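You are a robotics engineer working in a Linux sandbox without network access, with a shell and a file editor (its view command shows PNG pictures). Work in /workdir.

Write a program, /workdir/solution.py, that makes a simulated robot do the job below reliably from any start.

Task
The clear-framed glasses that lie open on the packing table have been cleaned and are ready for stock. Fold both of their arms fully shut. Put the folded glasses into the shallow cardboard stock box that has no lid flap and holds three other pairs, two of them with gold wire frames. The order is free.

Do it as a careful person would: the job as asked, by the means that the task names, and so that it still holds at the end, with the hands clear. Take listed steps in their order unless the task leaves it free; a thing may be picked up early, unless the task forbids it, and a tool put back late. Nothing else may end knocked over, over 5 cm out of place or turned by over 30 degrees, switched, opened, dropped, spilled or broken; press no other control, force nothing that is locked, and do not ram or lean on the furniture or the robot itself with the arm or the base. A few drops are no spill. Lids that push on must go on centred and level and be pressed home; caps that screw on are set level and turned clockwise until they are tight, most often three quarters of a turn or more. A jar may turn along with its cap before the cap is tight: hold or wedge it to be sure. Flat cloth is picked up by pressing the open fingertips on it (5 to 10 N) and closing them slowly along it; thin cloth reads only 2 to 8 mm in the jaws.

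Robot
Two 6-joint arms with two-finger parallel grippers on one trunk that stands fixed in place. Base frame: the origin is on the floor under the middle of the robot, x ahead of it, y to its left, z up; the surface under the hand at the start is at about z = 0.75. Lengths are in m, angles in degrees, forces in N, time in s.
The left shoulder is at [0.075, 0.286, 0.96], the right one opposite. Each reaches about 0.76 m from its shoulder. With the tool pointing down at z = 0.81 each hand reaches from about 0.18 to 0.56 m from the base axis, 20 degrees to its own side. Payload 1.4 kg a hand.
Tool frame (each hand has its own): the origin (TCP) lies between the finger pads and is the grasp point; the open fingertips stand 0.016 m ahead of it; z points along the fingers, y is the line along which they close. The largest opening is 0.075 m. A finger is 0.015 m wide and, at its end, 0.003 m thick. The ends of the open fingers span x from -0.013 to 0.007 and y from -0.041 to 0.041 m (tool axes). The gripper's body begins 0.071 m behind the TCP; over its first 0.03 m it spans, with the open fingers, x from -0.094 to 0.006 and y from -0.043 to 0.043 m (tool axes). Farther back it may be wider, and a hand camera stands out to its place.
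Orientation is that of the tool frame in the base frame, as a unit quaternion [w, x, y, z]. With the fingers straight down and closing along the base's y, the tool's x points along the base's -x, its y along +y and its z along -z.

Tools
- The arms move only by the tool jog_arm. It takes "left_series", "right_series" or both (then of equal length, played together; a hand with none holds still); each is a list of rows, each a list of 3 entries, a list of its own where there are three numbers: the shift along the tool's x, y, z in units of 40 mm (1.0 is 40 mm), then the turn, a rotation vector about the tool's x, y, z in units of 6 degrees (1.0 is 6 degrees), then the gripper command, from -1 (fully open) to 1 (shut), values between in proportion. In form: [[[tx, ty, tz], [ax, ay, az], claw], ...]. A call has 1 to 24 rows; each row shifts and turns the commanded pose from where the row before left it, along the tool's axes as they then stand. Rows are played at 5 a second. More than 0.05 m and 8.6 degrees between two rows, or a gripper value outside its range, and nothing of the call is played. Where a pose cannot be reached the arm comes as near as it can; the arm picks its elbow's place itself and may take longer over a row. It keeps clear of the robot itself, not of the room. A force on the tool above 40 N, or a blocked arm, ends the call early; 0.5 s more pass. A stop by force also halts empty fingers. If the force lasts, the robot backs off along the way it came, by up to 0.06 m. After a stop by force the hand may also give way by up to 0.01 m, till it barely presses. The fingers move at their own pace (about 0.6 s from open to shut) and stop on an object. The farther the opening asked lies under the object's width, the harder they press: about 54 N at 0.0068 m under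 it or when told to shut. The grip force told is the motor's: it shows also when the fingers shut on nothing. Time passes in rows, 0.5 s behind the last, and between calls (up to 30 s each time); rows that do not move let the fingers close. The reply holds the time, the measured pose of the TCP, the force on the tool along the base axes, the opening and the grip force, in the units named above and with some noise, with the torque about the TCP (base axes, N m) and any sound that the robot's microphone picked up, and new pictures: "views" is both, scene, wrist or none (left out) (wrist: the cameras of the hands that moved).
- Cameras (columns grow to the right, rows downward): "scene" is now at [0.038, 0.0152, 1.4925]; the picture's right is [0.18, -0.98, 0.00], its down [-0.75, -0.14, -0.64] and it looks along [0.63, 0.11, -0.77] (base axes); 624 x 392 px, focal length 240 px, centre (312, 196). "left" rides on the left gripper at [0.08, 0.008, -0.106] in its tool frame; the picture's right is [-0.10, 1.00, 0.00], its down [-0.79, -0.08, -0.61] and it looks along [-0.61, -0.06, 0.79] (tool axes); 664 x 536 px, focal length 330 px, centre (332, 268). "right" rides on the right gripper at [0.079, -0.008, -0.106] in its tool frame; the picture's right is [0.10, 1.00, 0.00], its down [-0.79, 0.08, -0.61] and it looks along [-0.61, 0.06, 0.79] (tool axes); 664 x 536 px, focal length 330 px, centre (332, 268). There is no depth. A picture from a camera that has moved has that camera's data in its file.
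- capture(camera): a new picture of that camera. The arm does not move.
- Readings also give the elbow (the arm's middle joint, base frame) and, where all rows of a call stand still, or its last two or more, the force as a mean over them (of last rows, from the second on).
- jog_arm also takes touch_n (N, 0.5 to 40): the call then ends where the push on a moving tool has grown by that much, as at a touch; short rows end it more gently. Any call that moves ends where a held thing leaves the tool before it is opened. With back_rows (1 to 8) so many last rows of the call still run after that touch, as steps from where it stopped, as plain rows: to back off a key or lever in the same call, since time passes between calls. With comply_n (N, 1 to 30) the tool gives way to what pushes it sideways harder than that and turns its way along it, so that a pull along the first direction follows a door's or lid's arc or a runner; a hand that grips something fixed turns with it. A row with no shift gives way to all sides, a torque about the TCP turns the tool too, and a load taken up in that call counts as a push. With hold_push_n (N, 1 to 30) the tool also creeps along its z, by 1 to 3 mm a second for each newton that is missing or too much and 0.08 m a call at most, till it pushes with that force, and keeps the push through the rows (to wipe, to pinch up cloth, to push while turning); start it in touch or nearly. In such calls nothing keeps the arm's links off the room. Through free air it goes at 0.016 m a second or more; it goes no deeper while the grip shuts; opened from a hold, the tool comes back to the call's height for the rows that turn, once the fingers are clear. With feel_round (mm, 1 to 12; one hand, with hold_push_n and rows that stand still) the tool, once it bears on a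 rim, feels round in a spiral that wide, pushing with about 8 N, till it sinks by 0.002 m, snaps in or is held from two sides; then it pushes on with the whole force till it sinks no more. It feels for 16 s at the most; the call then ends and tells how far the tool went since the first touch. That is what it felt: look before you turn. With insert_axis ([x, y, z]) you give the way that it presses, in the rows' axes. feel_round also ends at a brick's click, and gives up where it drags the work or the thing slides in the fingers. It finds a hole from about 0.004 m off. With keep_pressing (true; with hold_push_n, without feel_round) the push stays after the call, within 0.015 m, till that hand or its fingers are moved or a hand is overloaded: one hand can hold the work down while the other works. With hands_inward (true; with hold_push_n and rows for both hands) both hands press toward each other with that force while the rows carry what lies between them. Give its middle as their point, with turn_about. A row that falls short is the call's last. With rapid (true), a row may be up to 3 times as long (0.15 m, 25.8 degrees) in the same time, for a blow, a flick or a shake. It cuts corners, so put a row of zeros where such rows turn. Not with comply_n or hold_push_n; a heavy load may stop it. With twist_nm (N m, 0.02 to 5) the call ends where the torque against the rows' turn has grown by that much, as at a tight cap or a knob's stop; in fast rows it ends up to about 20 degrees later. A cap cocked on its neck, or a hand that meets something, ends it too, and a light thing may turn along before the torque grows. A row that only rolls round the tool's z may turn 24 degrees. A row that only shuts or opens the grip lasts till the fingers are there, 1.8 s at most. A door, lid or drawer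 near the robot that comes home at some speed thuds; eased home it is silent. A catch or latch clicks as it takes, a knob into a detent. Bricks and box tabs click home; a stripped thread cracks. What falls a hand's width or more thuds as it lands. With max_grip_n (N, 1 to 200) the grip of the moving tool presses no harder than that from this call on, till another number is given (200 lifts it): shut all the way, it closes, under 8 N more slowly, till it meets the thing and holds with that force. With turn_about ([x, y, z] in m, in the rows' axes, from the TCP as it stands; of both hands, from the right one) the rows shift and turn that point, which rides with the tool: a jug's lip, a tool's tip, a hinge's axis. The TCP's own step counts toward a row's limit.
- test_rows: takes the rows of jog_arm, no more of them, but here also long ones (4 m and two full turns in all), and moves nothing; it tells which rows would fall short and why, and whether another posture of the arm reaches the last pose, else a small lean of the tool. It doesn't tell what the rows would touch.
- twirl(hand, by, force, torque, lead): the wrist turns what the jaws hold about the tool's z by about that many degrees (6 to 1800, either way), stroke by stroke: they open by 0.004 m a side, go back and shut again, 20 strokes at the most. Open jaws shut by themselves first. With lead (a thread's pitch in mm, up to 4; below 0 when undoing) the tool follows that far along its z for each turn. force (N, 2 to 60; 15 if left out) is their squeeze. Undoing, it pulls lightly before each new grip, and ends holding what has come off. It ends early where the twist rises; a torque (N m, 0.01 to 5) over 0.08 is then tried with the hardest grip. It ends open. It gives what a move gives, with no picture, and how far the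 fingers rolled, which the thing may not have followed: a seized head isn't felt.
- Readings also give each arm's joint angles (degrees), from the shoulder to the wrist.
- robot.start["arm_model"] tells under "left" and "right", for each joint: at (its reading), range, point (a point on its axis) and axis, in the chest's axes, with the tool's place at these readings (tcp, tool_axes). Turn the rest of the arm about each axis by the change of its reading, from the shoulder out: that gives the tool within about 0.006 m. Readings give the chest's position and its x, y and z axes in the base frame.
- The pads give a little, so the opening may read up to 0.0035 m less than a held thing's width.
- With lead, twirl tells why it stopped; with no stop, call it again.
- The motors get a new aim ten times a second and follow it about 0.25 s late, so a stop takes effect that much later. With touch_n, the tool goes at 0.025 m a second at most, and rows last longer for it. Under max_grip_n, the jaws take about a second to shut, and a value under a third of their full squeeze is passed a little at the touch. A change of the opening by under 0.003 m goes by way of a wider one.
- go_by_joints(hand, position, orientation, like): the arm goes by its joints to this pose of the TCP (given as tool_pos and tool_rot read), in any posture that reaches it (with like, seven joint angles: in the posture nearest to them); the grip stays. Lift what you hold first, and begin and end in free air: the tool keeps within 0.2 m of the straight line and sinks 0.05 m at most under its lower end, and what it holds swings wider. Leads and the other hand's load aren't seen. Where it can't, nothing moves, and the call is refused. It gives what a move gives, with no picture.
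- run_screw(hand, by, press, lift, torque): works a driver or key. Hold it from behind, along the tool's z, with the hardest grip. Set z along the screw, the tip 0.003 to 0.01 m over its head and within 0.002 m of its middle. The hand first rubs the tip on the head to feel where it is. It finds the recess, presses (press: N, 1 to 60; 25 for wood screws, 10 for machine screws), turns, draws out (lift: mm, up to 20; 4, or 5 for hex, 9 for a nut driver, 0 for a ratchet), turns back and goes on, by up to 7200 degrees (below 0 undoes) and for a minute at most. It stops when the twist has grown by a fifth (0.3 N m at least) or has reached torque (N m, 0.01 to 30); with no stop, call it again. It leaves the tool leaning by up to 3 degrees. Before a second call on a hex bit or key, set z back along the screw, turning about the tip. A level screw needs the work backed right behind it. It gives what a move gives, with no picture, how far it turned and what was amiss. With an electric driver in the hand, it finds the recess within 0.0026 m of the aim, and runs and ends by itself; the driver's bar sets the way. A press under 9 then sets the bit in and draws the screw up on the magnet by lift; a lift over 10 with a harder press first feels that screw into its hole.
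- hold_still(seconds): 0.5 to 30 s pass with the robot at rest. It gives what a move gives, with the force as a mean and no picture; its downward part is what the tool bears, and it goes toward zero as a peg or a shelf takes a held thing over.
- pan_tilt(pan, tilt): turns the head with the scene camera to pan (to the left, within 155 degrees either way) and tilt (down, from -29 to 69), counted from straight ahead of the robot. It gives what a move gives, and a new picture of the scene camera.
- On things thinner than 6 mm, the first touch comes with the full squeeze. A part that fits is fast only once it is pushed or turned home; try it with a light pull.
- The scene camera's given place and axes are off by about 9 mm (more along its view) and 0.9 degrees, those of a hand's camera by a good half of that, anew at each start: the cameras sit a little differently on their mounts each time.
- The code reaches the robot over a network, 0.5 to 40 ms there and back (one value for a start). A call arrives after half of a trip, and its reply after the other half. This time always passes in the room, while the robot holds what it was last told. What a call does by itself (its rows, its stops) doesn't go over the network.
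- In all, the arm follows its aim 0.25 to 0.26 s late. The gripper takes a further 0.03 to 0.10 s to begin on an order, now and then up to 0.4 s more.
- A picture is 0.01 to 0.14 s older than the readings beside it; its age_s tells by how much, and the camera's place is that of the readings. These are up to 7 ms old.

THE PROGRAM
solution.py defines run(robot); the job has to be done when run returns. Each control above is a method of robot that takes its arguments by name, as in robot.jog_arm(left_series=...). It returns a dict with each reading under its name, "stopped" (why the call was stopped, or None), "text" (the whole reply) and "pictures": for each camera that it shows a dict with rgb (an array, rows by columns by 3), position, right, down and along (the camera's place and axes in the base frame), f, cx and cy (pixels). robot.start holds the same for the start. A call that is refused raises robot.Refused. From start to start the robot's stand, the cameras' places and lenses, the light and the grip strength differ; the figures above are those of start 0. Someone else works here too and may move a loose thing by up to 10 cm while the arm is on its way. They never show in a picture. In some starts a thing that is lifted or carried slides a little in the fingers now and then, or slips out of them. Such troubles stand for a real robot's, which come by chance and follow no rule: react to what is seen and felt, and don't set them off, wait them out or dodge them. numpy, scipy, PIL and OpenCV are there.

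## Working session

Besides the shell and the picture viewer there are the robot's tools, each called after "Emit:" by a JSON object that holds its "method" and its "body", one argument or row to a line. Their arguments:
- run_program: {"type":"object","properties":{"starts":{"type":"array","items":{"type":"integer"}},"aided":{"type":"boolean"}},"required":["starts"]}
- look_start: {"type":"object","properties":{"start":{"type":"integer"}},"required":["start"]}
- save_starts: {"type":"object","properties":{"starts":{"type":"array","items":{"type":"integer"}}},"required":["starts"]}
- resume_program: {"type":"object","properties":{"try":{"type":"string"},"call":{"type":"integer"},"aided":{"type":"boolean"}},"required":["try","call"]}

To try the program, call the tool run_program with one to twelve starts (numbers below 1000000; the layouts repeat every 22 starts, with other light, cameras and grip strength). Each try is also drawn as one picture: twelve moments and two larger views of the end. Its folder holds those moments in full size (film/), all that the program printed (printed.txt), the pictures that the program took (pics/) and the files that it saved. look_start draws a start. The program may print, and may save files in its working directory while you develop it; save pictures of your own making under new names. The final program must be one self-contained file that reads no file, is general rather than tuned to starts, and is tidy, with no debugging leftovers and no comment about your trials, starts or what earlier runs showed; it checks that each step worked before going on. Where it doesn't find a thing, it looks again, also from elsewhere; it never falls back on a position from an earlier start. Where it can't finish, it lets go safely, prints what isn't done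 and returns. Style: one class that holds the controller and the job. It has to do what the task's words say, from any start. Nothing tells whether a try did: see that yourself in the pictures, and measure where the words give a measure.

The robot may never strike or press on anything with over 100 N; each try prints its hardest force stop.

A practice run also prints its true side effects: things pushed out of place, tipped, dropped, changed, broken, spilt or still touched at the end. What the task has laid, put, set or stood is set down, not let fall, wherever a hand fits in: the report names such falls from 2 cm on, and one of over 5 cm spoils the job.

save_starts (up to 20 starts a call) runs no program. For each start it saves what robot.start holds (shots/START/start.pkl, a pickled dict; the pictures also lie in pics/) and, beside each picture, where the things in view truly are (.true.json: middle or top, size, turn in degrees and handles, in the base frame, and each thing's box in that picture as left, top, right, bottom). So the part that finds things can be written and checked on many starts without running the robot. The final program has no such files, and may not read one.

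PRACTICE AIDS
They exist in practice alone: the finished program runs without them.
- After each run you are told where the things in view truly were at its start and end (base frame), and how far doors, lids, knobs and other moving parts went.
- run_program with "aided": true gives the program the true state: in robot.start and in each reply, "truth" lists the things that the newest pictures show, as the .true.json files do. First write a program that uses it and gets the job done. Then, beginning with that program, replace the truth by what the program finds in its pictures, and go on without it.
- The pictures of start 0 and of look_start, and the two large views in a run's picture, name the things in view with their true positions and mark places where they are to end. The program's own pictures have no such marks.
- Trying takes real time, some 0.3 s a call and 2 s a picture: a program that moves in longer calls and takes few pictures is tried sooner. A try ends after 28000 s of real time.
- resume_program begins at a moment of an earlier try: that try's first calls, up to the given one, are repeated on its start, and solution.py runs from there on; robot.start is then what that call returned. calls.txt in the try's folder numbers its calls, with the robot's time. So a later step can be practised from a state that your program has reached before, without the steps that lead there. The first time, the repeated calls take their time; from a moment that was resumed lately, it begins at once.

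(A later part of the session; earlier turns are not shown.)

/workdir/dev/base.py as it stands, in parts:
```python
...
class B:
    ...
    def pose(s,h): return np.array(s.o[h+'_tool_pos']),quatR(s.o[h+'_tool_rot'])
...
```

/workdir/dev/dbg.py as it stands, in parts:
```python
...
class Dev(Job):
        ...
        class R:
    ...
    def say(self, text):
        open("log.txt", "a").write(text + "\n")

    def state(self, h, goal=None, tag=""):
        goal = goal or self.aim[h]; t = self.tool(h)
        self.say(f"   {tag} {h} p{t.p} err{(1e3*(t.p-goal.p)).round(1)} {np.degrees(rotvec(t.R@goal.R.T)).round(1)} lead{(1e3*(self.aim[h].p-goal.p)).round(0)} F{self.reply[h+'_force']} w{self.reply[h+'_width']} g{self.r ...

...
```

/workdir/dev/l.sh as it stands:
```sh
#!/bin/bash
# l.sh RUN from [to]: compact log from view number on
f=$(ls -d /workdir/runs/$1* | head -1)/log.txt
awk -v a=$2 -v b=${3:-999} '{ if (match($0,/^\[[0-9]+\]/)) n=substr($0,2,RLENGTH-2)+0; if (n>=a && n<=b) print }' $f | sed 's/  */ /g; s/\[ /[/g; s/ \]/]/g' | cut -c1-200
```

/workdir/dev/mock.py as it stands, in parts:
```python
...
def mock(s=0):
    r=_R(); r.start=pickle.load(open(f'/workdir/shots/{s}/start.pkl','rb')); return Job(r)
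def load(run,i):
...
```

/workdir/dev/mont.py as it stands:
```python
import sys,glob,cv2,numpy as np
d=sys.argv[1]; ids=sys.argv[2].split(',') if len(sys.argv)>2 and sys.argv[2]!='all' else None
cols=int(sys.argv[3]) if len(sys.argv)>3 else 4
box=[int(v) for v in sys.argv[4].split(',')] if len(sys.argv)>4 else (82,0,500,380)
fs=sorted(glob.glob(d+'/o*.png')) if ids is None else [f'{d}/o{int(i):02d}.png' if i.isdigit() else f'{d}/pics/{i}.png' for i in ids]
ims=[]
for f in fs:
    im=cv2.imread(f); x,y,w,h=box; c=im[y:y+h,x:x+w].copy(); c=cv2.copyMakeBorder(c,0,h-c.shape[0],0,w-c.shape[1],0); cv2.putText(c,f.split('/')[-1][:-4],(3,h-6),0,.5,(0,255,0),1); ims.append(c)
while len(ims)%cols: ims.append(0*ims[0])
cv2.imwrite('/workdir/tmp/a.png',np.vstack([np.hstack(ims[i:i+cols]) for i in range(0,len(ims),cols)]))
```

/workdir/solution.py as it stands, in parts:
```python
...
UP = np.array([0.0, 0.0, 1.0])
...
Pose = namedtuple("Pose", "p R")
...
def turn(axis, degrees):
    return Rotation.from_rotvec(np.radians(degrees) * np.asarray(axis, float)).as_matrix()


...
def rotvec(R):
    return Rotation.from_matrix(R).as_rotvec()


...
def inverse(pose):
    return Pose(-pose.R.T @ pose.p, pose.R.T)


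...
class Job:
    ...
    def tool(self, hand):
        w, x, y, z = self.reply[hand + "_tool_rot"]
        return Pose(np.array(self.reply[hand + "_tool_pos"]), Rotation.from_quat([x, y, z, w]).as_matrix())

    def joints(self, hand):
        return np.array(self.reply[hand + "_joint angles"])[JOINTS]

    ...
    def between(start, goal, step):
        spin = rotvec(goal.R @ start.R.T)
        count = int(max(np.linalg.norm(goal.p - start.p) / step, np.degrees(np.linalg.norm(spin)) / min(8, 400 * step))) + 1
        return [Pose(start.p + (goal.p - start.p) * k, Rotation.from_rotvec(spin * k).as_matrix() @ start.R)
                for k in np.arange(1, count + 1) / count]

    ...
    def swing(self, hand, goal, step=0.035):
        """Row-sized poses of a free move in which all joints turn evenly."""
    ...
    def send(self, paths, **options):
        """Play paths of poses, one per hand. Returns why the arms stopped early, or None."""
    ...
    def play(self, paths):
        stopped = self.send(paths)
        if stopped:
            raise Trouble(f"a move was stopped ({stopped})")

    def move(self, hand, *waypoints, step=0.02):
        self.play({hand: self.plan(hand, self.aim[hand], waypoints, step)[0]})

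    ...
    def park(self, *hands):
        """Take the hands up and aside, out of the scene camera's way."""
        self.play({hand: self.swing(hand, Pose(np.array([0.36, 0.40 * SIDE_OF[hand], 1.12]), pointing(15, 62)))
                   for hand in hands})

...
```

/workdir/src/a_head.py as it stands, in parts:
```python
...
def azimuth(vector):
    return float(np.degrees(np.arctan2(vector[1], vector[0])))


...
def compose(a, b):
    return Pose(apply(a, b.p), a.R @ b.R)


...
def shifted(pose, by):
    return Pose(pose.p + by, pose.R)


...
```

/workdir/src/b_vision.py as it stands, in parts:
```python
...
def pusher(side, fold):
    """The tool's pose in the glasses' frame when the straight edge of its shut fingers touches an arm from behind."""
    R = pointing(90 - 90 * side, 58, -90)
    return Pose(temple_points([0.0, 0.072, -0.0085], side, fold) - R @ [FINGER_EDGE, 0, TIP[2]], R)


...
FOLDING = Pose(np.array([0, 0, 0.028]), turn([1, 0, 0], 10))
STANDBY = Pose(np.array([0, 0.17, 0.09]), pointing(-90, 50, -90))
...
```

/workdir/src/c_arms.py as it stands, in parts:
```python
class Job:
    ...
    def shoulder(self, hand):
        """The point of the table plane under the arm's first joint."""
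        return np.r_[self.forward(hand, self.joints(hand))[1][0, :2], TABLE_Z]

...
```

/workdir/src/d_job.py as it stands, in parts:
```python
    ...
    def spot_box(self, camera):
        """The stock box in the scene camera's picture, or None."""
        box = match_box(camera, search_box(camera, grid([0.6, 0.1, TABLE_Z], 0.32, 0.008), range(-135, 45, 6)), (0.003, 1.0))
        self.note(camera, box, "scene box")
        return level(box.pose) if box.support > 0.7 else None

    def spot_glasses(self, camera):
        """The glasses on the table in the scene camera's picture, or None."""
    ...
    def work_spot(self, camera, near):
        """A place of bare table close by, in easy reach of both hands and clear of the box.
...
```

```bash
cd /workdir && sed -n 1,330p src/d_job.py
```

```text
    def note(self, camera, seen, tag):
        pass

    def park(self, *hands):
        """Take the hands up and aside, out of the scene camera's way."""
        self.play({hand: self.swing(hand, Pose(np.array([0.36, 0.40 * SIDE_OF[hand], 1.12]), pointing(15, 62)))
                   for hand in hands})

    def prepare(self):
        """Park the hands and calibrate their cameras, trying other backgrounds where the fingers do not stand out."""
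        self.opening = dict.fromkeys(HANDS, JAW_SPAN)
        self.park(*HANDS)
        for hand in HANDS:
            for yaw, lean in ((15, 62), (30, 75), (0, 50), (-10, 80), (45, 60)):
                pose = Pose(self.aim[hand].p, pointing(yaw * SIDE_OF[hand] if yaw != 15 else yaw, lean))
                if self.bend(hand, pose):
                    self.play({hand: self.swing(hand, pose)})
                    if self.calibrate(hand, self.look(hand)):
                        break
        self.park(*HANDS)

    # ---------------------------------------------------------------- finding things

    def spot_box(self, camera):
        """The stock box in the scene camera's picture, or None."""
        box = match_box(camera, search_box(camera, grid([0.6, 0.1, TABLE_Z], 0.32, 0.008), range(-135, 45, 6)), (0.003, 1.0))
        self.note(camera, box, "scene box")
        return level(box.pose) if box.support > 0.7 else None

    def spot_glasses(self, camera):
        """The glasses on the table in the scene camera's picture, or None."""
        places = grid([0.52, 0.0, TABLE_Z], 0.4, 0.005)
        near = np.min([np.linalg.norm(places - self.shoulder(hand), axis=1) for hand in HANDS], axis=0) < 0.72
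        places = places[near & (places[:, 0] > 0.25) & (box_distance(self.box, places) > 0.005)]
        sightings = []
        for face, folds in ((0, np.zeros(2)), (0, SHUT), (1, SHUT), (-1, SHUT)):
            trials = trials_on_table(resting(face, folds), places, range(0, 360, 8))
            sightings.append(match_glasses(camera, trials, folds, (0.003, 3.0, 20.0 if face == 0 else 4.0)))
        glasses = max(sightings, key=lambda seen: seen.score)
        self.note(camera, glasses, "scene " + str([round(s.score) for s in sightings]))
        return glasses if glasses.support[0] > 0.7 and glasses.score > 52 else None

    def survey(self):
        """Look over the table, in other directions too if need be. Returns the picture, and the glasses or None."""
        self.box = None
        for pan, tilt in ((0, 54), (-25, 50), (25, 50)):
            self.robot.pan_tilt(pan=pan, tilt=tilt)
            camera = self.look("scene")
            self.box = self.box or self.spot_box(camera)
            glasses = self.box and self.spot_glasses(camera)
            if glasses:
                break
        if self.box is None:
            raise Trouble("the stock box is not to be seen")
        return camera, glasses

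    def find(self, hand, glasses):
        """Find the glasses on the table with a hand's camera, near where they are thought to be."""
        camera, face = self.look(hand), facing(glasses.pose)
        yaws = azimuth(glasses.pose.R[:, 0]) + np.arange(-16, 17, 4)
        trials = trials_on_table(resting(face, glasses.folds), grid([*glasses.pose.p[:2], TABLE_Z], 0.06, 0.003), yaws)
        glasses = match_glasses(camera, trials, glasses.folds, (0.012, 5.0, 4.0 if face else 8.0))
        self.note(camera, glasses, hand)
        if glasses.support[0] < 0.7:
            raise Trouble("the glasses are not where they were")
        return glasses

    def track(self, hand, glasses, slack, spread):
        """Measure the glasses anew with a hand's camera that has moved a little."""
        camera = self.look(hand)
        seen = match_glasses(camera, trials_near(camera, glasses.pose, slack, spread[1]), glasses.folds, spread)
        self.note(camera, seen, hand)
        if seen.support[0] < 0.6:
            raise Trouble(f"the {hand} camera has lost the glasses")
        return seen

    def find_box(self, camera):
        """Measure the box in a picture of the left camera that shows its near wall."""
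        starts = [shifted(self.box, shift) for height in (-0.012, 0, 0.012) for shift in grid(height * UP, 0.045, 0.015)]
        box = match_box(camera, starts, (0.015, 3.0))
        self.note(camera, box, "left box")
        if box.support < 0.74:
            raise Trouble("the stock box is not where it was")
        self.box = box.pose

    def track_box(self, camera):
        """Follow the box in a picture of the left camera after a short move."""
        box = match_box(camera, [self.box], (0.004, 1.2), (8, 5, 3, 2))
        self.note(camera, box, "left box")
        if box.support < 0.6:
            raise Trouble("the left camera has lost the stock box")
        self.box = box.pose

    def work_spot(self, camera, near):
        """A place of bare table close by, in easy reach of both hands and clear of the box.
        It is turned so that open arms would point at the left shoulder."""
        colour = cv2.medianBlur(camera.rgb, 9).astype(np.float32)
        bare = ((colour.max(axis=2) < 140) & (np.ptp(colour, axis=2) < 0.3 * colour.max(axis=2) + 4)).astype(np.float32)

        def cost(spot):
            clutter = 1 - sample(bare, project(camera, apply(spot, grid([0, 0.02, 0], 0.08, 0.02))), 0).mean()
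            crowding = max(0.0, 0.12 - box_distance(self.box, apply(spot, grid([0, 0.07, 0], 0.08, 0.02))).min())
            return np.linalg.norm(spot.p - near) + clutter + 5 * crowding

        return min((Pose(self.shoulder("left") + reach * heading(bearing), turn(UP, bearing + 90))
                    for reach in (0.5, 0.525, 0.55) for bearing in range(-64, -30, 3)), key=cost)

    # ---------------------------------------------------------------- holding the glasses

    def ease(self, hand, frame, *poses):
        """How easily the hand gets to these poses in that frame: the elbow's least bend, or 0 if something is in the way."""
        poses = [compose(frame, pose) for pose in poses]
        points = np.array([apply(pose, HAND_POINTS) for pose in poses])
        low = points[points[..., 2] < TABLE_Z + BOX_HEIGHT + 0.008]
        if (box_distance(self.box, low) < 0.006).any() or points[:, HAND_POINTS[:, 2] < -0.05, 2].min() < TABLE_Z + 0.02:
            return 0.0
        return min(self.bend(hand, *poses), EASY_BEND)

    def easiest(self, hand, grips, pose):
        """The first of these grips that is in easy reach with the glasses at this pose, else the best, or None."""
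        ease = [self.ease(hand, pose, grip, above(grip, facing(pose), 0.07)) for grip in grips]
        return grips[int(np.argmax(ease))] if max(ease, default=0) > LEAST_BEND else None

    def take(self, hand, glasses, grips):
        """Come down on the glasses under the hand's camera, grip them in one of these ways and lift them."""
        face, grip = facing(glasses.pose), self.easiest(hand, grips, glasses.pose)
        self.opening[hand] = 0.068 if face else 0.03
        self.play({hand: self.swing(hand, compose(glasses.pose, above(grip, face, 0.07)))})
        glasses = self.find(hand, glasses)
        grip = self.easiest(hand, grips, glasses.pose) or grip
        for height, spread in ((0.05, 0.012), (0.024, 0.005), (0.011 if face < 0 else 0.006, 0.003)):
            self.guide(hand, compose(glasses.pose, above(grip, face, height)))
            glasses = self.track(hand, glasses, 0.012, (spread, 500 * spread, 4.0))
        if face < 0:
            self.settle(hand, compose(glasses.pose, above(grip, face, -0.002)))
        else:
            self.guide(hand, compose(glasses.pose, grip))
        self.table[hand] = footing(glasses).p[2]
        place = compose(inverse(self.tool(hand)), glasses.pose).p
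        self.held = glasses._replace(pose=Pose(np.array([place[0], inverse(grip).p[1], place[2]]), grip.R.T), score=0.0)
        self.holder, self.grip_width, self.safe_place = hand, 0.046 if face else 0.004, glasses.pose
        self.jaws(hand, 0.0, GRIP_FORCE)
        self.carry(shifted(self.check_hold().pose, 0.014 * UP))
        return self.check_hold()

    def check_grip(self):
        """Tighten a grip that has gone slack, and make sure that the fingers stand as wide as on the glasses."""
        if self.reply[self.holder + "_grasp_force"] < 0.3 * GRIP_FORCE:
            self.jaws(self.holder, 0.0, GRIP_FORCE)
        if not 0.4 * self.grip_width < self.reply[self.holder + "_width"] < self.grip_width + 0.008:
            raise Trouble(f"the glasses are not in the {self.holder} hand")

    def check_hold(self, folds=None, doubt=3.0, camera=None):
        """Make sure that the glasses are in the fingers, and follow them if they have slid. Returns them as seen.
        A pinched frame shows edge-on, which tells the angles of its arms but not how it has slid."""
        hand, camera = self.holder, camera or self.look(self.holder)
        self.check_grip()
        folds, spread = self.held.folds if folds is None else folds, (0.002, 2.0, doubt)
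        pose = compose(camera.tool, self.held.pose)
        seen = match_glasses(camera, [(pose.R, pose.p[None])], folds, spread)
        self.note(camera, seen, hand)
        if seen.support.min() < 0.8:
            slid = match_glasses(camera, trials_in_grip(camera.tool, self.held.pose), folds, spread)
            self.note(camera, slid, hand + " slid")
            if slid.support[0] > 0.85 and slid.score > seen.score + 6:
                seen = slid
                pose = slid.pose if facing(pose) and slid.score > 0.9 * self.held.score else pose
        if seen.support[0] < 0.4:
            raise Trouble(f"the {hand} camera has lost the glasses")
        self.held = seen._replace(pose=compose(inverse(camera.tool), pose), score=max(seen.score, self.held.score))
        return seen._replace(pose=pose)

    def carry(self, *poses, step=0.015):
        self.guide(self.holder, *[compose(pose, inverse(self.held.pose)) for pose in poses], step=step, tolerance=0.0025)

    def put_down(self, pose):
        """Lower the held glasses to this pose, the last bit yielding to what they meet, and let go."""
        self.carry(shifted(pose, 0.015 * UP))
        self.check_grip()
        self.carry(shifted(pose, 0.005 * UP), step=0.008)
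        self.settle(self.holder, compose(pose, inverse(self.held.pose)))
        self.let_go()

    def let_go(self):
        """Open the fingers a little and draw them off the glasses."""
        hand, self.holder = self.holder, None
        self.jaws(hand, self.reply[hand + "_width"] + 0.016, GRIP_FORCE)
        back = UP if self.grip_width > 0.02 else compose(self.tool(hand), self.held.pose).R[:, 2]
        self.move(hand, shifted(self.aim[hand], 0.05 * back), shifted(self.aim[hand], 0.05 * back + 0.025 * UP), step=0.012)

    def fetch(self, glasses, spot, yaw):
        """Bring glasses that lie awkwardly to the work spot, and turn them as near to this yaw as a hand can."""
        face = facing(glasses.pose)
        grips = [clasping(lean, end, face) if face else pinching(lean, end)
                 for lean in (range(26, 51, 6) if face else range(15, 56, 10)) for end in (-1, 1)]
        usable = {hand: [grip for grip in grips if self.easiest(hand, [grip], glasses.pose)] for hand in HANDS}
        for twist, flip, hand in itertools.product((0, 20, -20, 40, -40, 70, -70, 100, -100), (0, 180 * abs(face)), HANDS):
            goal = compose(Pose(spot.p, turn(UP, yaw + twist + flip)), resting(face, glasses.folds))
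            grips = [grip for grip in usable[hand] if self.ease(hand, goal, grip, above(grip, face, 0.07)) >= EASY_BEND]
            if grips:
                glasses = self.take(hand, glasses, grips)
                goal = shifted(goal, (self.table[hand] - TABLE_Z) * UP)
                self.carry(shifted(glasses.pose, 0.02 * UP), shifted(goal, 0.03 * UP), step=0.02)
                self.put_down(goal)
                return self.park(hand)
        raise Trouble("the glasses are out of reach")

    # ---------------------------------------------------------------- folding

    def review(self):
        """Measure the held glasses from behind with the left camera; the right one then reads the last degrees."""
        glasses = self.check_hold()
        self.move("left", compose(glasses.pose, STANDBY), step=0.03)
        seen = self.track("left", glasses, 0.036, (0.012, 15.0, 30.0))
        if seen.support.min() < 0.6:
            raise Trouble("the left camera does not make out the arms of the glasses")
        droop = np.degrees(rotvec(glasses.pose.R.T @ seen.pose.R))[1]
        if abs(droop) > 9:
            R = turn(self.held.pose.R[:, 1], droop)
            self.held = self.held._replace(pose=compose(Pose(TIP - R @ TIP, R), self.held.pose))
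        edge_on = self.check_hold(seen.folds, 6.0)
        agree = (edge_on.support[1:] > 0.5) & (np.abs(edge_on.folds - seen.folds) < 12)
        self.held = self.held._replace(folds=np.where(agree, edge_on.folds, seen.folds))
        return seen._replace(folds=self.held.folds)

    def fold_arm(self, k, glasses):
        """Push one arm shut with the left fingertips while the right hand holds the frame."""
        side, at, lag = SIDES[k], glasses.folds[k] - 18, 0.0
        self.move("left", compose(glasses.pose, shifted(pusher(side, at), [0, 0.04, 0.06])), step=0.03)
        glasses = self.track("left", glasses, 0.024, (0.012, 5.0, 3.0))
        for height in (0.045, 0.0):
            self.guide("left", compose(glasses.pose, shifted(pusher(side, at), [0, 0, height])))
            glasses = self.track("left", glasses, 0.012, (0.008, 4.0, 3.0))
        for goal in (40, 70, SHUT[k] - 4, SHUT[k] + 2, SHUT[k] + 3):
            if goal < self.held.folds[k] + 2 or self.held.folds[k] > SHUT[k] - 2:
                continue
            aim = goal + lag
            self.guide("left", *[compose(glasses.pose, pusher(side, fold)) for fold in np.r_[np.arange(at, aim, 7)[1:], aim]],
                       tolerance=0.003)
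            at, folds = aim, self.held.folds.copy()
            folds[k] = min(goal, SHUT[k])
            seen = self.check_hold(folds, 8.0)
            if at - seen.folds[k] > 20:
                break
            lag = np.clip(at - seen.folds[k], -5, 10) if seen.support[1 + k] > 0.5 else lag
        self.move("left", *[compose(glasses.pose, shifted(pusher(side, at), away)) for away in ([0, 0.025, 0], [0, 0.07, 0.04])], step=0.015)

    def fold(self, glasses, spot):
        """Hold the frame at the work spot; fold the right arm, which has to lie under the other, and then the left one."""
        self.take("right", glasses, FOLDING_GRIPS)
        spot = shifted(spot, (self.table["right"] - TABLE_Z) * UP)
        self.carry(compose(spot, FOLDING))
        self.safe_place = compose(spot, resting(0, self.held.folds))
        self.opening["left"] = 0.0
        self.play({"left": self.swing("left", compose(compose(spot, FOLDING), STANDBY))})
        glasses = self.review()
        for k in (1, 0):
            for doubt in (2, 4, 6):
                if glasses.folds[k] < SHUT[k] - doubt:
                    self.fold_arm(k, glasses)
                    glasses = self.review()
            if glasses.folds[k] < SHUT[k] - FOLD_DOUBT:
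                raise Trouble("an arm of the glasses does not shut")
        self.confirm_shut(glasses)
        self.move("left", shifted(self.aim["left"], spot.R @ [0, 0.04, 0.04]))
        self.park("left")
        standing = compose(Pose(spot.p, turn(UP, azimuth(spot.p - self.shoulder("right")) + 100)), resting(0, SHUT))
        self.carry(shifted(standing, 0.022 * UP), step=0.02)
        self.put_down(standing)
        self.topple("right", self.held._replace(pose=standing))

    def confirm_shut(self, glasses):
        self.folded = (glasses.folds >= SHUT - FOLD_DOUBT).all()
        if not self.folded:
            raise Trouble("the arms of the glasses are not fully shut")

    def topple(self, hand, glasses):
        """Nudge the standing, folded glasses over onto their arms, lenses up."""
        self.opening[hand] = 0.066
        self.play({hand: self.swing(hand, compose(footing(glasses), toppler(0.03, 0.09)))})
        glasses = self.find(hand, glasses)
        for height in (0.065, 0.035):
            self.guide(hand, compose(footing(glasses), toppler(-0.028, height)), step=0.015)
            glasses = self.track(hand, glasses, 0.012, (0.005, 3.0, 3.0))
        self.confirm_shut(glasses)
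        self.guide(hand, compose(footing(glasses), toppler(-0.02, 0.026)))
        self.guide(hand, compose(footing(glasses), toppler(0.03, 0.026)), step=0.005, tolerance=0.005)
        self.move(hand, shifted(self.aim[hand], 0.07 * UP))
        self.park(hand)

    # ---------------------------------------------------------------- stowing

    def berth(self, face, end, back=0.0, up=0.0):
        """Where the glasses go: lengthwise over the lenses of the pairs in the box, where they tip none of them."""
        along, across = np.sign(apply(inverse(self.box), self.shoulder("left"))[:2])
        thickness = 0.02 if face > 0 else 0.004
        place = np.array([(BERTH[0] + back) * along, BERTH[1] * across, STOCK_HEIGHT + thickness + up])
        return compose(compose(self.box, Pose(place, turn(UP, 90 + 90 * along))), inverse(lying(face, end)))

    def stowing_grips(self, face):
        """The grips on flat-lying glasses with which the left hand gets them into the box."""
        bends = {(lean, end): self.bend("left", *[compose(self.berth(face, end, 0, up), clasping(lean, end, face)) for up in (0, 0.05)])
                 for lean in (32, 38, 44, 48) for end in (1, -1)}
        least = max(min(max(bends.values()), 45), LEAST_BEND)
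        return [clasping(*way, face) for way, bend in bends.items() if bend >= least]

    def stow(self, glasses, grips):
        """Take the flat-lying glasses by the rim of a lens and lay them into the box."""
        face = facing(glasses.pose)
        glasses = self.take("left", glasses, grips)
        end = np.sign(inverse(self.held.pose).p[0])
        self.carry(Pose(np.r_[glasses.pose.p[:2], self.berth(face, end, 0, 0.055).p[2]], glasses.pose.R))
        self.check_hold()
        for back, up, measure in ((0.11, 0.055, self.find_box), (0.01, 0.04, self.track_box)):
            self.carry(self.berth(face, end, back, up), step=0.02)
            camera = self.look("left")
            self.check_hold(camera=camera)
            measure(camera)
        self.put_down(self.berth(face, end))

    def inspect(self):
        """Look into the box with the left camera. Are the glasses lying in it?"""
        along = np.sign(apply(inverse(self.box), self.shoulder("left"))[0])
        self.opening["left"] = JAW_SPAN
        views = [compose(self.box, Pose(np.array([back * along, 0, 0.17]), pointing(90 + 90 * along, lean)))
                 for lean, back in itertools.product((25, 35, 45), (0.13, 0.17))]
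        for view in [view for view in views if self.bend("left", view) > 35][:2]:
            self.play({"left": self.swing("left", view)})
            camera = self.look("left")
```

```bash
cd /workdir && sed -n 331,900p src/d_job.py
```

```text
            self.find_box(camera)
            seen = match_glasses(camera, trials_in_box(self.box), SHUT, (0.008, 8.0, 4.0), tries=24)
            self.note(camera, seen, "inspect")
            if seen.support.min() > 0.7 and seen.score > 52:
                self.confirm_shut(seen)
                self.park("left")
                return True
        self.park("left")
        return False

    # ---------------------------------------------------------------- the job

    def advance(self):
        """Do the next step that the state of things calls for. Returns whether the job is done."""
        camera, glasses = self.survey()
        if glasses is None:
            if self.folded and self.inspect():
                return True
            raise Trouble("the glasses are not to be seen")
        spot, face = self.work_spot(camera, glasses.pose.p), facing(glasses.pose)
        yaw = azimuth(spot.R[:, 0])
        if face:
            grips = self.stowing_grips(face)
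            if not grips:
                raise Trouble("the stock box is out of reach")
            if self.easiest("left", grips, glasses.pose):
                self.stow(glasses, grips)
                return self.inspect()
            self.fetch(glasses, spot, yaw + 90)
            return False
        for hand in ("right", "left"):
            if self.folded and self.ease(hand, footing(glasses), toppler(-0.03, 0.09), toppler(-0.03, 0.02), toppler(0.03, 0.02)) > 40:
                self.topple(hand, glasses)
                return False
        if self.easiest("right", FOLDING_GRIPS, glasses.pose):
            self.fold(glasses, spot)
        else:
            self.fetch(glasses, spot, yaw)
        return False

    def retreat(self, hand):
        """Take the load off a hand, draw it back along its fingers and park it."""
        now = self.tool(hand)
        if now.p[2] < 1.0:
            clear = shifted(now, -0.05 * now.R[:, 2])
            self.move(hand, now, clear, shifted(clear, 0.04 * UP), step=0.012)
        self.park(hand)

    def give_back(self):
        """If the glasses are still in the fingers, bring them back to where they last lay."""
        self.check_grip()
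        now = compose(self.tool(self.holder), self.held.pose)
        if np.linalg.norm(now.p - self.safe_place.p) > 0.012:
            by_box = box_distance(self.box, now.p) < 0.1
            height = max(now.p[2], self.safe_place.p[2] + (0.09 if by_box else 0.02))
            self.carry(*[Pose(np.r_[pose.p[:2], height], pose.R) for pose in (now, self.safe_place)])
            self.carry(shifted(self.safe_place, 0.008 * UP))
            self.settle(self.holder, compose(self.safe_place, inverse(self.held.pose)))

    def recover(self):
        """After trouble: set down what is still held, and park the hands."""
        for hand in sorted(HANDS, key=lambda hand: hand == self.holder):
            steps = [self.give_back, self.let_go] if hand == self.holder else []
            for step in steps + [lambda: self.retreat(hand)]:
                try:
                    step()
                except Trouble as trouble:
                    print(f"While drawing back: {trouble}.")

    def run(self):
        for step in [self.prepare] + [self.advance] * 14:
            try:
                if step():
                    print("The glasses are folded and lie in the stock box.")
                    return
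            except Trouble as trouble:
                print(f"Trouble: {trouble}.")
                self.recover()
        print("Not done: the glasses are " + ("folded, but " if self.folded else "not folded and ") + "not seen in the stock box.")
```

```bash
cd /workdir && ls runs | tail -20; for d in runs/031* runs/032*; do echo $d; ls $d | head -30; done; cat runs/032*/texts.txt 2>/dev/null | head -20; find runs/032* -name texts.txt | head; cat dev/e11.py; cat dev/sum.sh dev/s.sh dev/m.sh
```

```text
023_start8
023_start9
024_start6
025_start6
026_start6
027_start6
028_start2
028_start5
029_start4
029_start6
029_start7
029_start9
030_start10
030_start11
030_start12
030_start13
030_start14
030_start15
031_start14
032_start0
runs/031_start14
calls.txt
film
film.png
log.txt
moves.txt
o03.png
o04.png
o05.png
o06.png
o07.png
o08.png
o09.png
o10.png
o11.png
o12.png
o13.png
o14.png
o15.png
o16.png
o17.png
o18.png
o19.png
o20.png
o21.png
o22.png
o23.png
o24.png
o25.png
o26.png
o27.png
runs/032_start0
calls.txt
film
film.png
log.txt
pics
printed.txt
solution.py
texts.txt
n3 t13.8 stopped=None ["left hand out of reach, approached as far as the arm can: row 1 (row 1: the arm would meet the robot's body; short by 0.014 m and 0.0 degrees)"]
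n4 t14.6 stopped=None ["left hand out of reach, approached as far as the arm can: row 1 (row 1: the arm would meet the robot's body; short by 0.01 m and 0.0 degrees)"]
n5 t15.3 stopped=None ["left hand out of reach, approached as far as the arm can: row 1 (row 1: the arm would meet the robot's body; short by 0.01 m and 0.0 degrees)"]
n6 t16.0 stopped=None ["left hand out of reach, approached as far as the arm can: row 1 (row 1: the arm would meet the robot's body; short by 0.02 m and 0.0 degrees)"]
n7 t16.8 stopped=None ["left hand out of reach, approached as far as the arm can: row 1 (row 1: the arm would meet the robot's body; short by 0.02 m and 0.0 degrees)"]
runs/032_start0/texts.txt

def go(j):
    j.park("right")
    R = compose(Pose(np.zeros(3), turn(UP, 48) @ turn([1,0,0],10)), pusher(-1, 0)).R
    j.play({"left": j.swing("left", Pose(np.array([0.36, -0.05, 0.88]), R))})
    for p in ([.32,-.08,.86],[.30,-.10,.845],[.28,-.10,.845],[.26,-.10,.845],[.24,-.10,.845],[.22,-.10,.845],[.20,-.10,.845],[.33,-.08,.86]):
        j.n += 1
        j.send({"left": j.between(j.aim["left"], Pose(np.array(p), R), 0.02)}); j.state("left", tag=str(p) + str(j.joints("left")))
#!/bin/bash
# sum.sh RUN: one block per start: troubles + last sighting
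for d in /workdir/runs/$1_*; do echo "== $(basename $d) looks $(ls $d/v*.pkl | wc -l): $(tail -1 $d/printed.txt | cut -c1-60)"
grep -B1 '^!!' $d/log.txt | grep -v '^--' | sed -E 's/<run_path>.Trouble: //; s/ +/ /g' | awk '/^!!/{print "   " substr(prev,1,22) " " substr($0,1,90)} {prev=$0}' | head -${2:-8}
grep ' inspect ' $d/log.txt | tail -1 | sed -E 's/.*folds/   folds/; s/ +/ /g'; done
#!/bin/bash
# s.sh RUN from [to]: very compact log
/workdir/dev/l.sh $1 $2 $3 | sed -E 's/(0\.[0-9]{3})[0-9]/\1/g; s/ (err\[[^]]*\]) \[[^]]*\]/ \1/; s/<run_path>.Trouble: //; s/([^0-9])0\./\1./g; s/([0-9])\.0 /\1 /g; s/folds/f/; s/yaw /y/' | grep -v "scene box"
#!/bin/bash
# m.sh RUN ids [cols] [scale]
python3 /workdir/dev/mont.py $(ls -d /workdir/runs/$1* | head -1) $2 ${3:-4} 0,0,664,536 && python3 -c "
import cv2; im=cv2.imread('/workdir/tmp/a.png'); cv2.imwrite('/workdir/tmp/a.png',cv2.resize(im,None,fx=${4:-.6},fy=${4:-.6},interpolation=cv2.INTER_AREA))"
```

```bash
cd /workdir; cat dev/mock.py
```

```text
import sys,pickle,glob
exec(''.join(open(f).read() for f in sorted(glob.glob('/workdir/src/*.py'))))
np.set_printoptions(precision=3,suppress=True,linewidth=170)
class _R: pass
def mock(s=0):
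    r=_R(); r.start=pickle.load(open(f'/workdir/shots/{s}/start.pkl','rb')); return Job(r)
def load(run,i):
    n,c,r,t=pickle.load(open(glob.glob(f'/workdir/runs/{run}*')[0]+f'/v{i:02d}.pkl','rb'))
    if len(c)==5:
        tool=None
        if n!='scene':
            w,x,y,z=r[n+'_tool_rot']; tool=Pose(np.array(r[n+'_tool_pos']),Rotation.from_quat([x,y,z,w]).as_matrix())
        c=(*c,tool,r.get(n+'_width',0))
    elif c[5] is not None: c=(*c[:5],Pose(*c[5]),c[6])
    return Camera(*c),t
```

```bash
cd /workdir && ls runs/030_start11 | grep -v -E '^(o|v)[0-9]' ; grep -c . runs/030_start11/log.txt; grep -n '^!!' runs/030_start11/log.txt; grep -E 'left p' runs/030_start11/log.txt | awk 'NR%6==0' | sed -E 's/ +/ /g' | cut -c1-140 | head -30; head -5 runs/030_start11/calls.txt
```

```text
calls.txt
film
film.png
log.txt
moves.txt
pics
printed.txt
solution.py
184
87:!! <run_path>.Trouble: a move was stopped (stopped in row 1 (left hand): the held thing left the tool; the commanded pose is now the measured one)
112:!! <run_path>.Trouble: the left camera has lost the stock box
131:!! <run_path>.Trouble: a move was stopped (stopped in row 2 (left hand): the held thing left the tool; the commanded pose is now the measured one)
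139:!! <run_path>.Trouble: the left camera has lost the glasses
155:!! <run_path>.Trouble: a move was stopped (stopped in row 3 (left hand): the held thing left the tool; the commanded pose is now the measured one)
[15] t64.8 left p[ 0.4368 -0.1068 0.761 ] yaw 45.3 z[ 0.19 -0.19 0.96] x-0.00 folds[5.5 0.7] sup[1. 0. 1.] 53 | G[0.444, -0.109, 0.795] y-13
[22] t85.8 left p[ 0.4481 -0.0944 0.7639] yaw 38.9 z[ 0.14 -0.19 0.97] x0.01 folds[ 0.6 89.4] sup[0.89 1. 1. ] 90 | G[0.444, -0.108, 0.795] 
 left p[ 0.3854 -0.0743 0.7941] err[ 0.6 1.7 -1.8] [ 0.2 0.2 -0.1] lead[ 3. -1. -2.] F[-1.7, 2.3, -0.4] w0.0 g40.6 
[39] t178.0 left p[ 0.4183 -0.1176 0.7558] yaw 125.7 z[-0.82 -0.57 -0.07] x0.15 folds[86.5 87.1] sup[1. 1. 1.] 91 | G[0.401, -0.138, 0.763] 
[42] t191.3 left p[ 0.4177 -0.1243 0.7557] yaw 125.4 z[-0.82 -0.57 -0.09] x0.14 folds[85.2 88. ] sup[1. 1. 1.] 71 | G[0.401, -0.138, 0.763] 
 jaws left p[ 0.3862 -0.1046 0.7903] err[0.2 0. 0.6] [0.2 0. 0. ] lead[0. 0. 0.] F[-1.8, 2.0, -0.8] w0.016 g0.0 
 left p[ 0.3855 -0.0991 0.7785] err[-0.6 0.9 -1.4] [-0.1 0.1 -0.1] lead[ -3. 3. -11.] F[0.5, 0.1, 4.4] w0.068 g0.0 
[50] t244.2 left p[ 0.4157 -0.1243 0.7665] yaw 123.5 z[-0.84 -0.54 -0.1 ] x0.15 folds[85.2 88.1] sup[1. 1. 1.] 68 | G[0.398, -0.137, 0.774] 
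[53] t260.2 left p[0.6259 0.125 0.8161] yaw 131.6 z[-0.75 -0.66 -0.02] x0.05 folds[84.6 87.8] sup[1. 1. 1.] 66 | G[0.612, 0.119, 0.83] y-44.
[56] t304.9 left p[ 0.4164 -0.1247 0.7557] yaw 119.4 z[-0.87 -0.48 -0.09] x0.15 folds[86.1 87.3] sup[1. 1. 1.] 80 | G[0.398, -0.141, 0.763] 
 jaws left p[ 0.3844 -0.1023 0.7717] err[ 2.2 -2.3 6.1] [-0.7 -0.3 -0.2] lead[0. 0. 0.] F[-1.8, 1.5, 1.7] w0.0462 g10.3 
 jaws left p[ 0.3852 -0.1011 0.8578] err[-0.1 0.5 -0.6] [0. 0. 0.] lead[0. 0. 0.] F[0.8, -0.6, 0.2] w0.016 g0.0 
[66] t376.3 left p[ 0.375 -0.0077 0.7542] yaw 109.8 z[-0.94 -0.33 -0.06] x0.15 folds[86.3 87.4] sup[1. 1. 1.] 83 | G[0.357, -0.022, 0.763] y
 jaws left p[0.3522 0.0139 0.7709] err[-2.5 1.6 -6.6] [ 0.7 0.5 -0.1] lead[0. 0. 0.] F[1.9, -1.6, 0.5] w0.0458 g13.9 
 jaws left p[0.3526 0.0142 0.8235] err[ 0. -0.1 0. ] [-0. -0. -0.1] lead[0. 0. 0.] F[-0.9, 0.1, 0.4] w0.016 g0.0 
 left p[0.3459 0.0456 0.7758] err[ 0.1 0.9 -1.3] [ 0.5 -0.1 -0.1] lead[-3. 1. -5.] F[2.7, -1.2, 0.9] w0.068 g0.0 
[77] t430.5 left p[0.3671 0.0079 0.7663] yaw 100.7 z[-0.98 -0.18 -0.05] x0.13 folds[85. 88.] sup[1. 1. 1.] 68 | G[0.349, 0.002, 0.777] y-75.
[80] t445.3 left p[0.6258 0.121 0.8161] yaw 130.7 z[-0.76 -0.65 -0.02] x0.05 folds[84.6 87.7] sup[1. 1. 1.] 64 | G[0.612, 0.114, 0.83] y-46.
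1 3.9 s jog_arm
2 4.6 s jog_arm
3 5.6 s hold_still
4 5.6 s capture
5 6.4 s jog_arm
```

```bash
cd /workdir && cat > tmp/ws.py <<'E'
exec(open('/workdir/dev/mock.py').read())
import re
for run in ('030_start12','030_start13','030_start14','030_start15'):
    s=int(run.split('start')[1])
    j=mock(s%4)
    for i in range(3,9):
        cam,t=load(run,i)
        if cam.tool is None: break
    j.box=j.spot_box(cam); g=j.spot_glasses(cam)
    sp=j.work_spot(cam,g.pose.p)
    print(run,i,'sh',j.shoulder('left'),'box',j.box.p,azimuth(j.box.R[:,0]),'g',g.pose.p,azimuth(g.pose.R[:,0]),'spot',sp.p,azimuth(sp.R[:,0]))
    F=compose(sp,FOLDING)
    print('   ',compose(F,shifted(pusher(-1,-18),[0,.04,.06])).p,compose(F,STANDBY).p)
E
python3 tmp/ws.py
```

```text
030_start12 3 sh [0.06 0.3  0.75] box [0.705 0.078 0.75 ] -45.07529816529392 g [ 0.58  -0.17   0.759] 50.01636782617885 spot [ 0.442 -0.096  0.75 ] 43.99999999999999
    [ 0.296 -0.084  0.858] [0.337 0.013 0.896]
030_start13 3 sh [0.06 0.3  0.75] box [0.692 0.165 0.75 ] -44.94010556362969 g [ 0.565 -0.081  0.758] 50.11931091220256 spot [ 0.481 -0.054  0.75 ] 50.00000000000001
    [ 0.335 -0.057  0.858] [0.365 0.044 0.896]
030_start14 3 sh [0.06 0.3  0.75] box [0.62  0.151 0.75 ] -44.980366201728486 g [ 0.493 -0.092  0.758] 49.573055003677005 spot [ 0.442 -0.096  0.75 ] 43.99999999999999
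    [ 0.296 -0.084  0.858] [0.337 0.013 0.896]
030_start15 3 sh [0.06 0.3  0.75] box [0.666 0.124 0.75 ] -45.15537545951083 g [ 0.534 -0.122  0.76 ] 49.67578329289299 spot [ 0.462 -0.075  0.75 ] 46.99999999999999
    [ 0.316 -0.071  0.858] [0.351 0.028 0.896]
```

```bash
cd /workdir && cat > dev/e12.py <<'E'

def quat(R):
    x, y, z, w = Rotation.from_matrix(R).as_quat()
    return [w, x, y, z]

def go(j):
    j.park("right")
    R0 = compose(Pose(np.zeros(3), turn(UP, 48) @ turn([1,0,0],10)), pusher(-1, 0)).R
    j.play({"left": j.swing("left", Pose(np.array([0.36, -0.05, 0.88]), R0))})
    for yaw in (38, 48, 58):
      R = compose(Pose(np.zeros(3), turn(UP, yaw) @ turn([1,0,0],10)), pusher(-1, 0)).R
      for y in (-0.16, -0.12, -0.08, -0.04, 0.0):
        for z in (0.86, 0.80):
            a, rows = j.aim["left"], []
            xs = np.arange(0.37, 0.22, -0.01)
            for x in xs:
                g = Pose(np.array([x, y, z]), R); st = compose(inverse(a), g); a = g
                rows.append([(st.p / 0.04).tolist(), (np.degrees(rotvec(st.R)) / 6).tolist(), -1])
            t = j.robot.test_rows(left_series=rows)["text"]
            m = re.search(r"row (\d+)", t)
            j.say(f"yaw {yaw} y {y} z {z} first short x {xs[int(m.group(1))-1]:.2f} body={'body' in t}" if m else f"yaw {yaw} y {y} z {z} none {t[:80]}")
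    j.say(t[:400])
    for p in ([.32,-.08,.86],[.30,-.10,.845],[.28,-.10,.845],[.26,-.10,.845]):
        j.send({"left": j.between(j.aim["left"], Pose(np.array(p), R0), 0.02)}); j.state("left", tag=str(p) + str(j.joints("left")))
    for k in range(2):
        try:
            j.aim["left"] = j.tool("left")
            j.reply = j.robot.go_by_joints(hand="left", position=j.reply["left_tool_pos"], orientation=j.reply["left_tool_rot"], like=j.reply["left_joint angles"])
            j.say(str(j.reply["t"]) + j.reply["text"][:200]); j.state("left", tag="gbj")
        except j.robot.Refused as e:
            j.say("refused " + str(e))
        j.move("left", Pose(np.array([.36,-.05,.88]), R0)); j.state("left", tag="back" + str(j.reply["t"]))
    j.park("left"); j.state("left", tag="park")
    j.reply = j.robot.go_by_joints(hand="left", position=j.aim["left"].p.tolist(), orientation=quat(j.aim["left"].R), like=j.reply["left_joint angles"])
    j.state("left", tag="gbj" + str(j.reply["t"]))
E
cat src/*.py dev/dbg.py dev/e12.py > solution.py
```

```text
(no output)
```

Emit:
{"method": "run_program", "body": {
  "starts": [0],
  "aided": true
}}

```text
start 0: the program ran to its end; ended at 25 s after 43 calls; force stops 0; side effects: none; picture: runs/033_start0/film.png
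truly, at the start (base frame, m): right temple arm middle [0.559, -0.068, 0.758], turned to 0.5 degrees (shut 88.0, open 0.0); left temple arm middle [0.477, -0.164, 0.757], turned to 4.0 degrees (shut 85.0, open 0.0); clear glasses middle [0.568, -0.16, 0.773], turned -129.0 degrees; left stock box top [0.694, 0.086, 0.753], turned -135.0 degrees; gold wire glasses middle [0.636, 0.144, 0.766], turned -133.0 degrees
truly, at the end (base frame, m): right temple arm middle [0.559, -0.068, 0.758], turned to 0.5 degrees (shut 88.0, open 0.0); left temple arm middle [0.477, -0.164, 0.757], turned to 4.0 degrees (shut 85.0, open 0.0); clear glasses middle [0.568, -0.16, 0.773], turned -129.0 degrees; left stock box top [0.694, 0.086, 0.753], turned -135.0 degrees; clear plastic bag middle [0.458, -0.55, 0.758], its own corners [[0.398, -0.456, 0.759], [0.348, -0.533, 0.762], [0.523, -0.647, 0.753], [0.573, -0.57, 0.759]], 100% lying open; clear plastic bag middle [0.477, -0.529, 0.753], its own corners [[0.426, -0.429, 0.755], [0.369, -0.5, 0.751], [0.532, -0.633, 0.751], [0.589, -0.561, 0.755]], 100% lying open; clear plastic bag middle [0.461, -0.551, 0.755], its own corners [[0.386, -0.468, 0.754], [0.351, -0.551, 0.764], [0.54, -0.637, 0.753], [0.578, -0.553, 0.759]], 100% lying open; clear plastic bag middle [0.483, -0.578, 0.761], its own corners [[0.4, -0.505, 0.761], [0.373, -0.592, 0.765], [0.571, -0.655, 0.761], [0.599, -0.567, 0.762]], 100% lying open
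truly, parts that move: right temple arm turns from 88 (shut) to 0 (open) degrees: 0.5 at the start, 0.5 to 0.5 on the way, 0.5 at the end; left temple arm turns from 85 (shut) to 0 (open) degrees: 4 at the start, 4 to 4 on the way, 4 at the end; right temple arm turns from 88 (shut) to 0 (open) degrees: 0.5 at the start, 0.5 to 0.5 on the way, 0.5 at the end; left temple arm turns from 85 (shut) to 0 (open) degrees: 4 at the start, 4 to 4 on the way, 4 at the end; left temple arm turns from 85 (shut) to 0 (open) degrees: 85 at the start, 85 to 85 on the way, 85 at the end; right temple arm turns from 88 (shut) to 0 (open) degrees: 87.6 at the start, 87.6 to 87.6 on the way, 87.6 at the end; left temple arm turns from 85 (shut) to 0 (open) degrees: 85 at the start, 85 to 85 on the way, 85 at the end; right temple arm turns from 88 (shut) to 0 (open) degrees: 87.6 at the start, 87.6 to 87.6 on the way, 87.6 at the end
```

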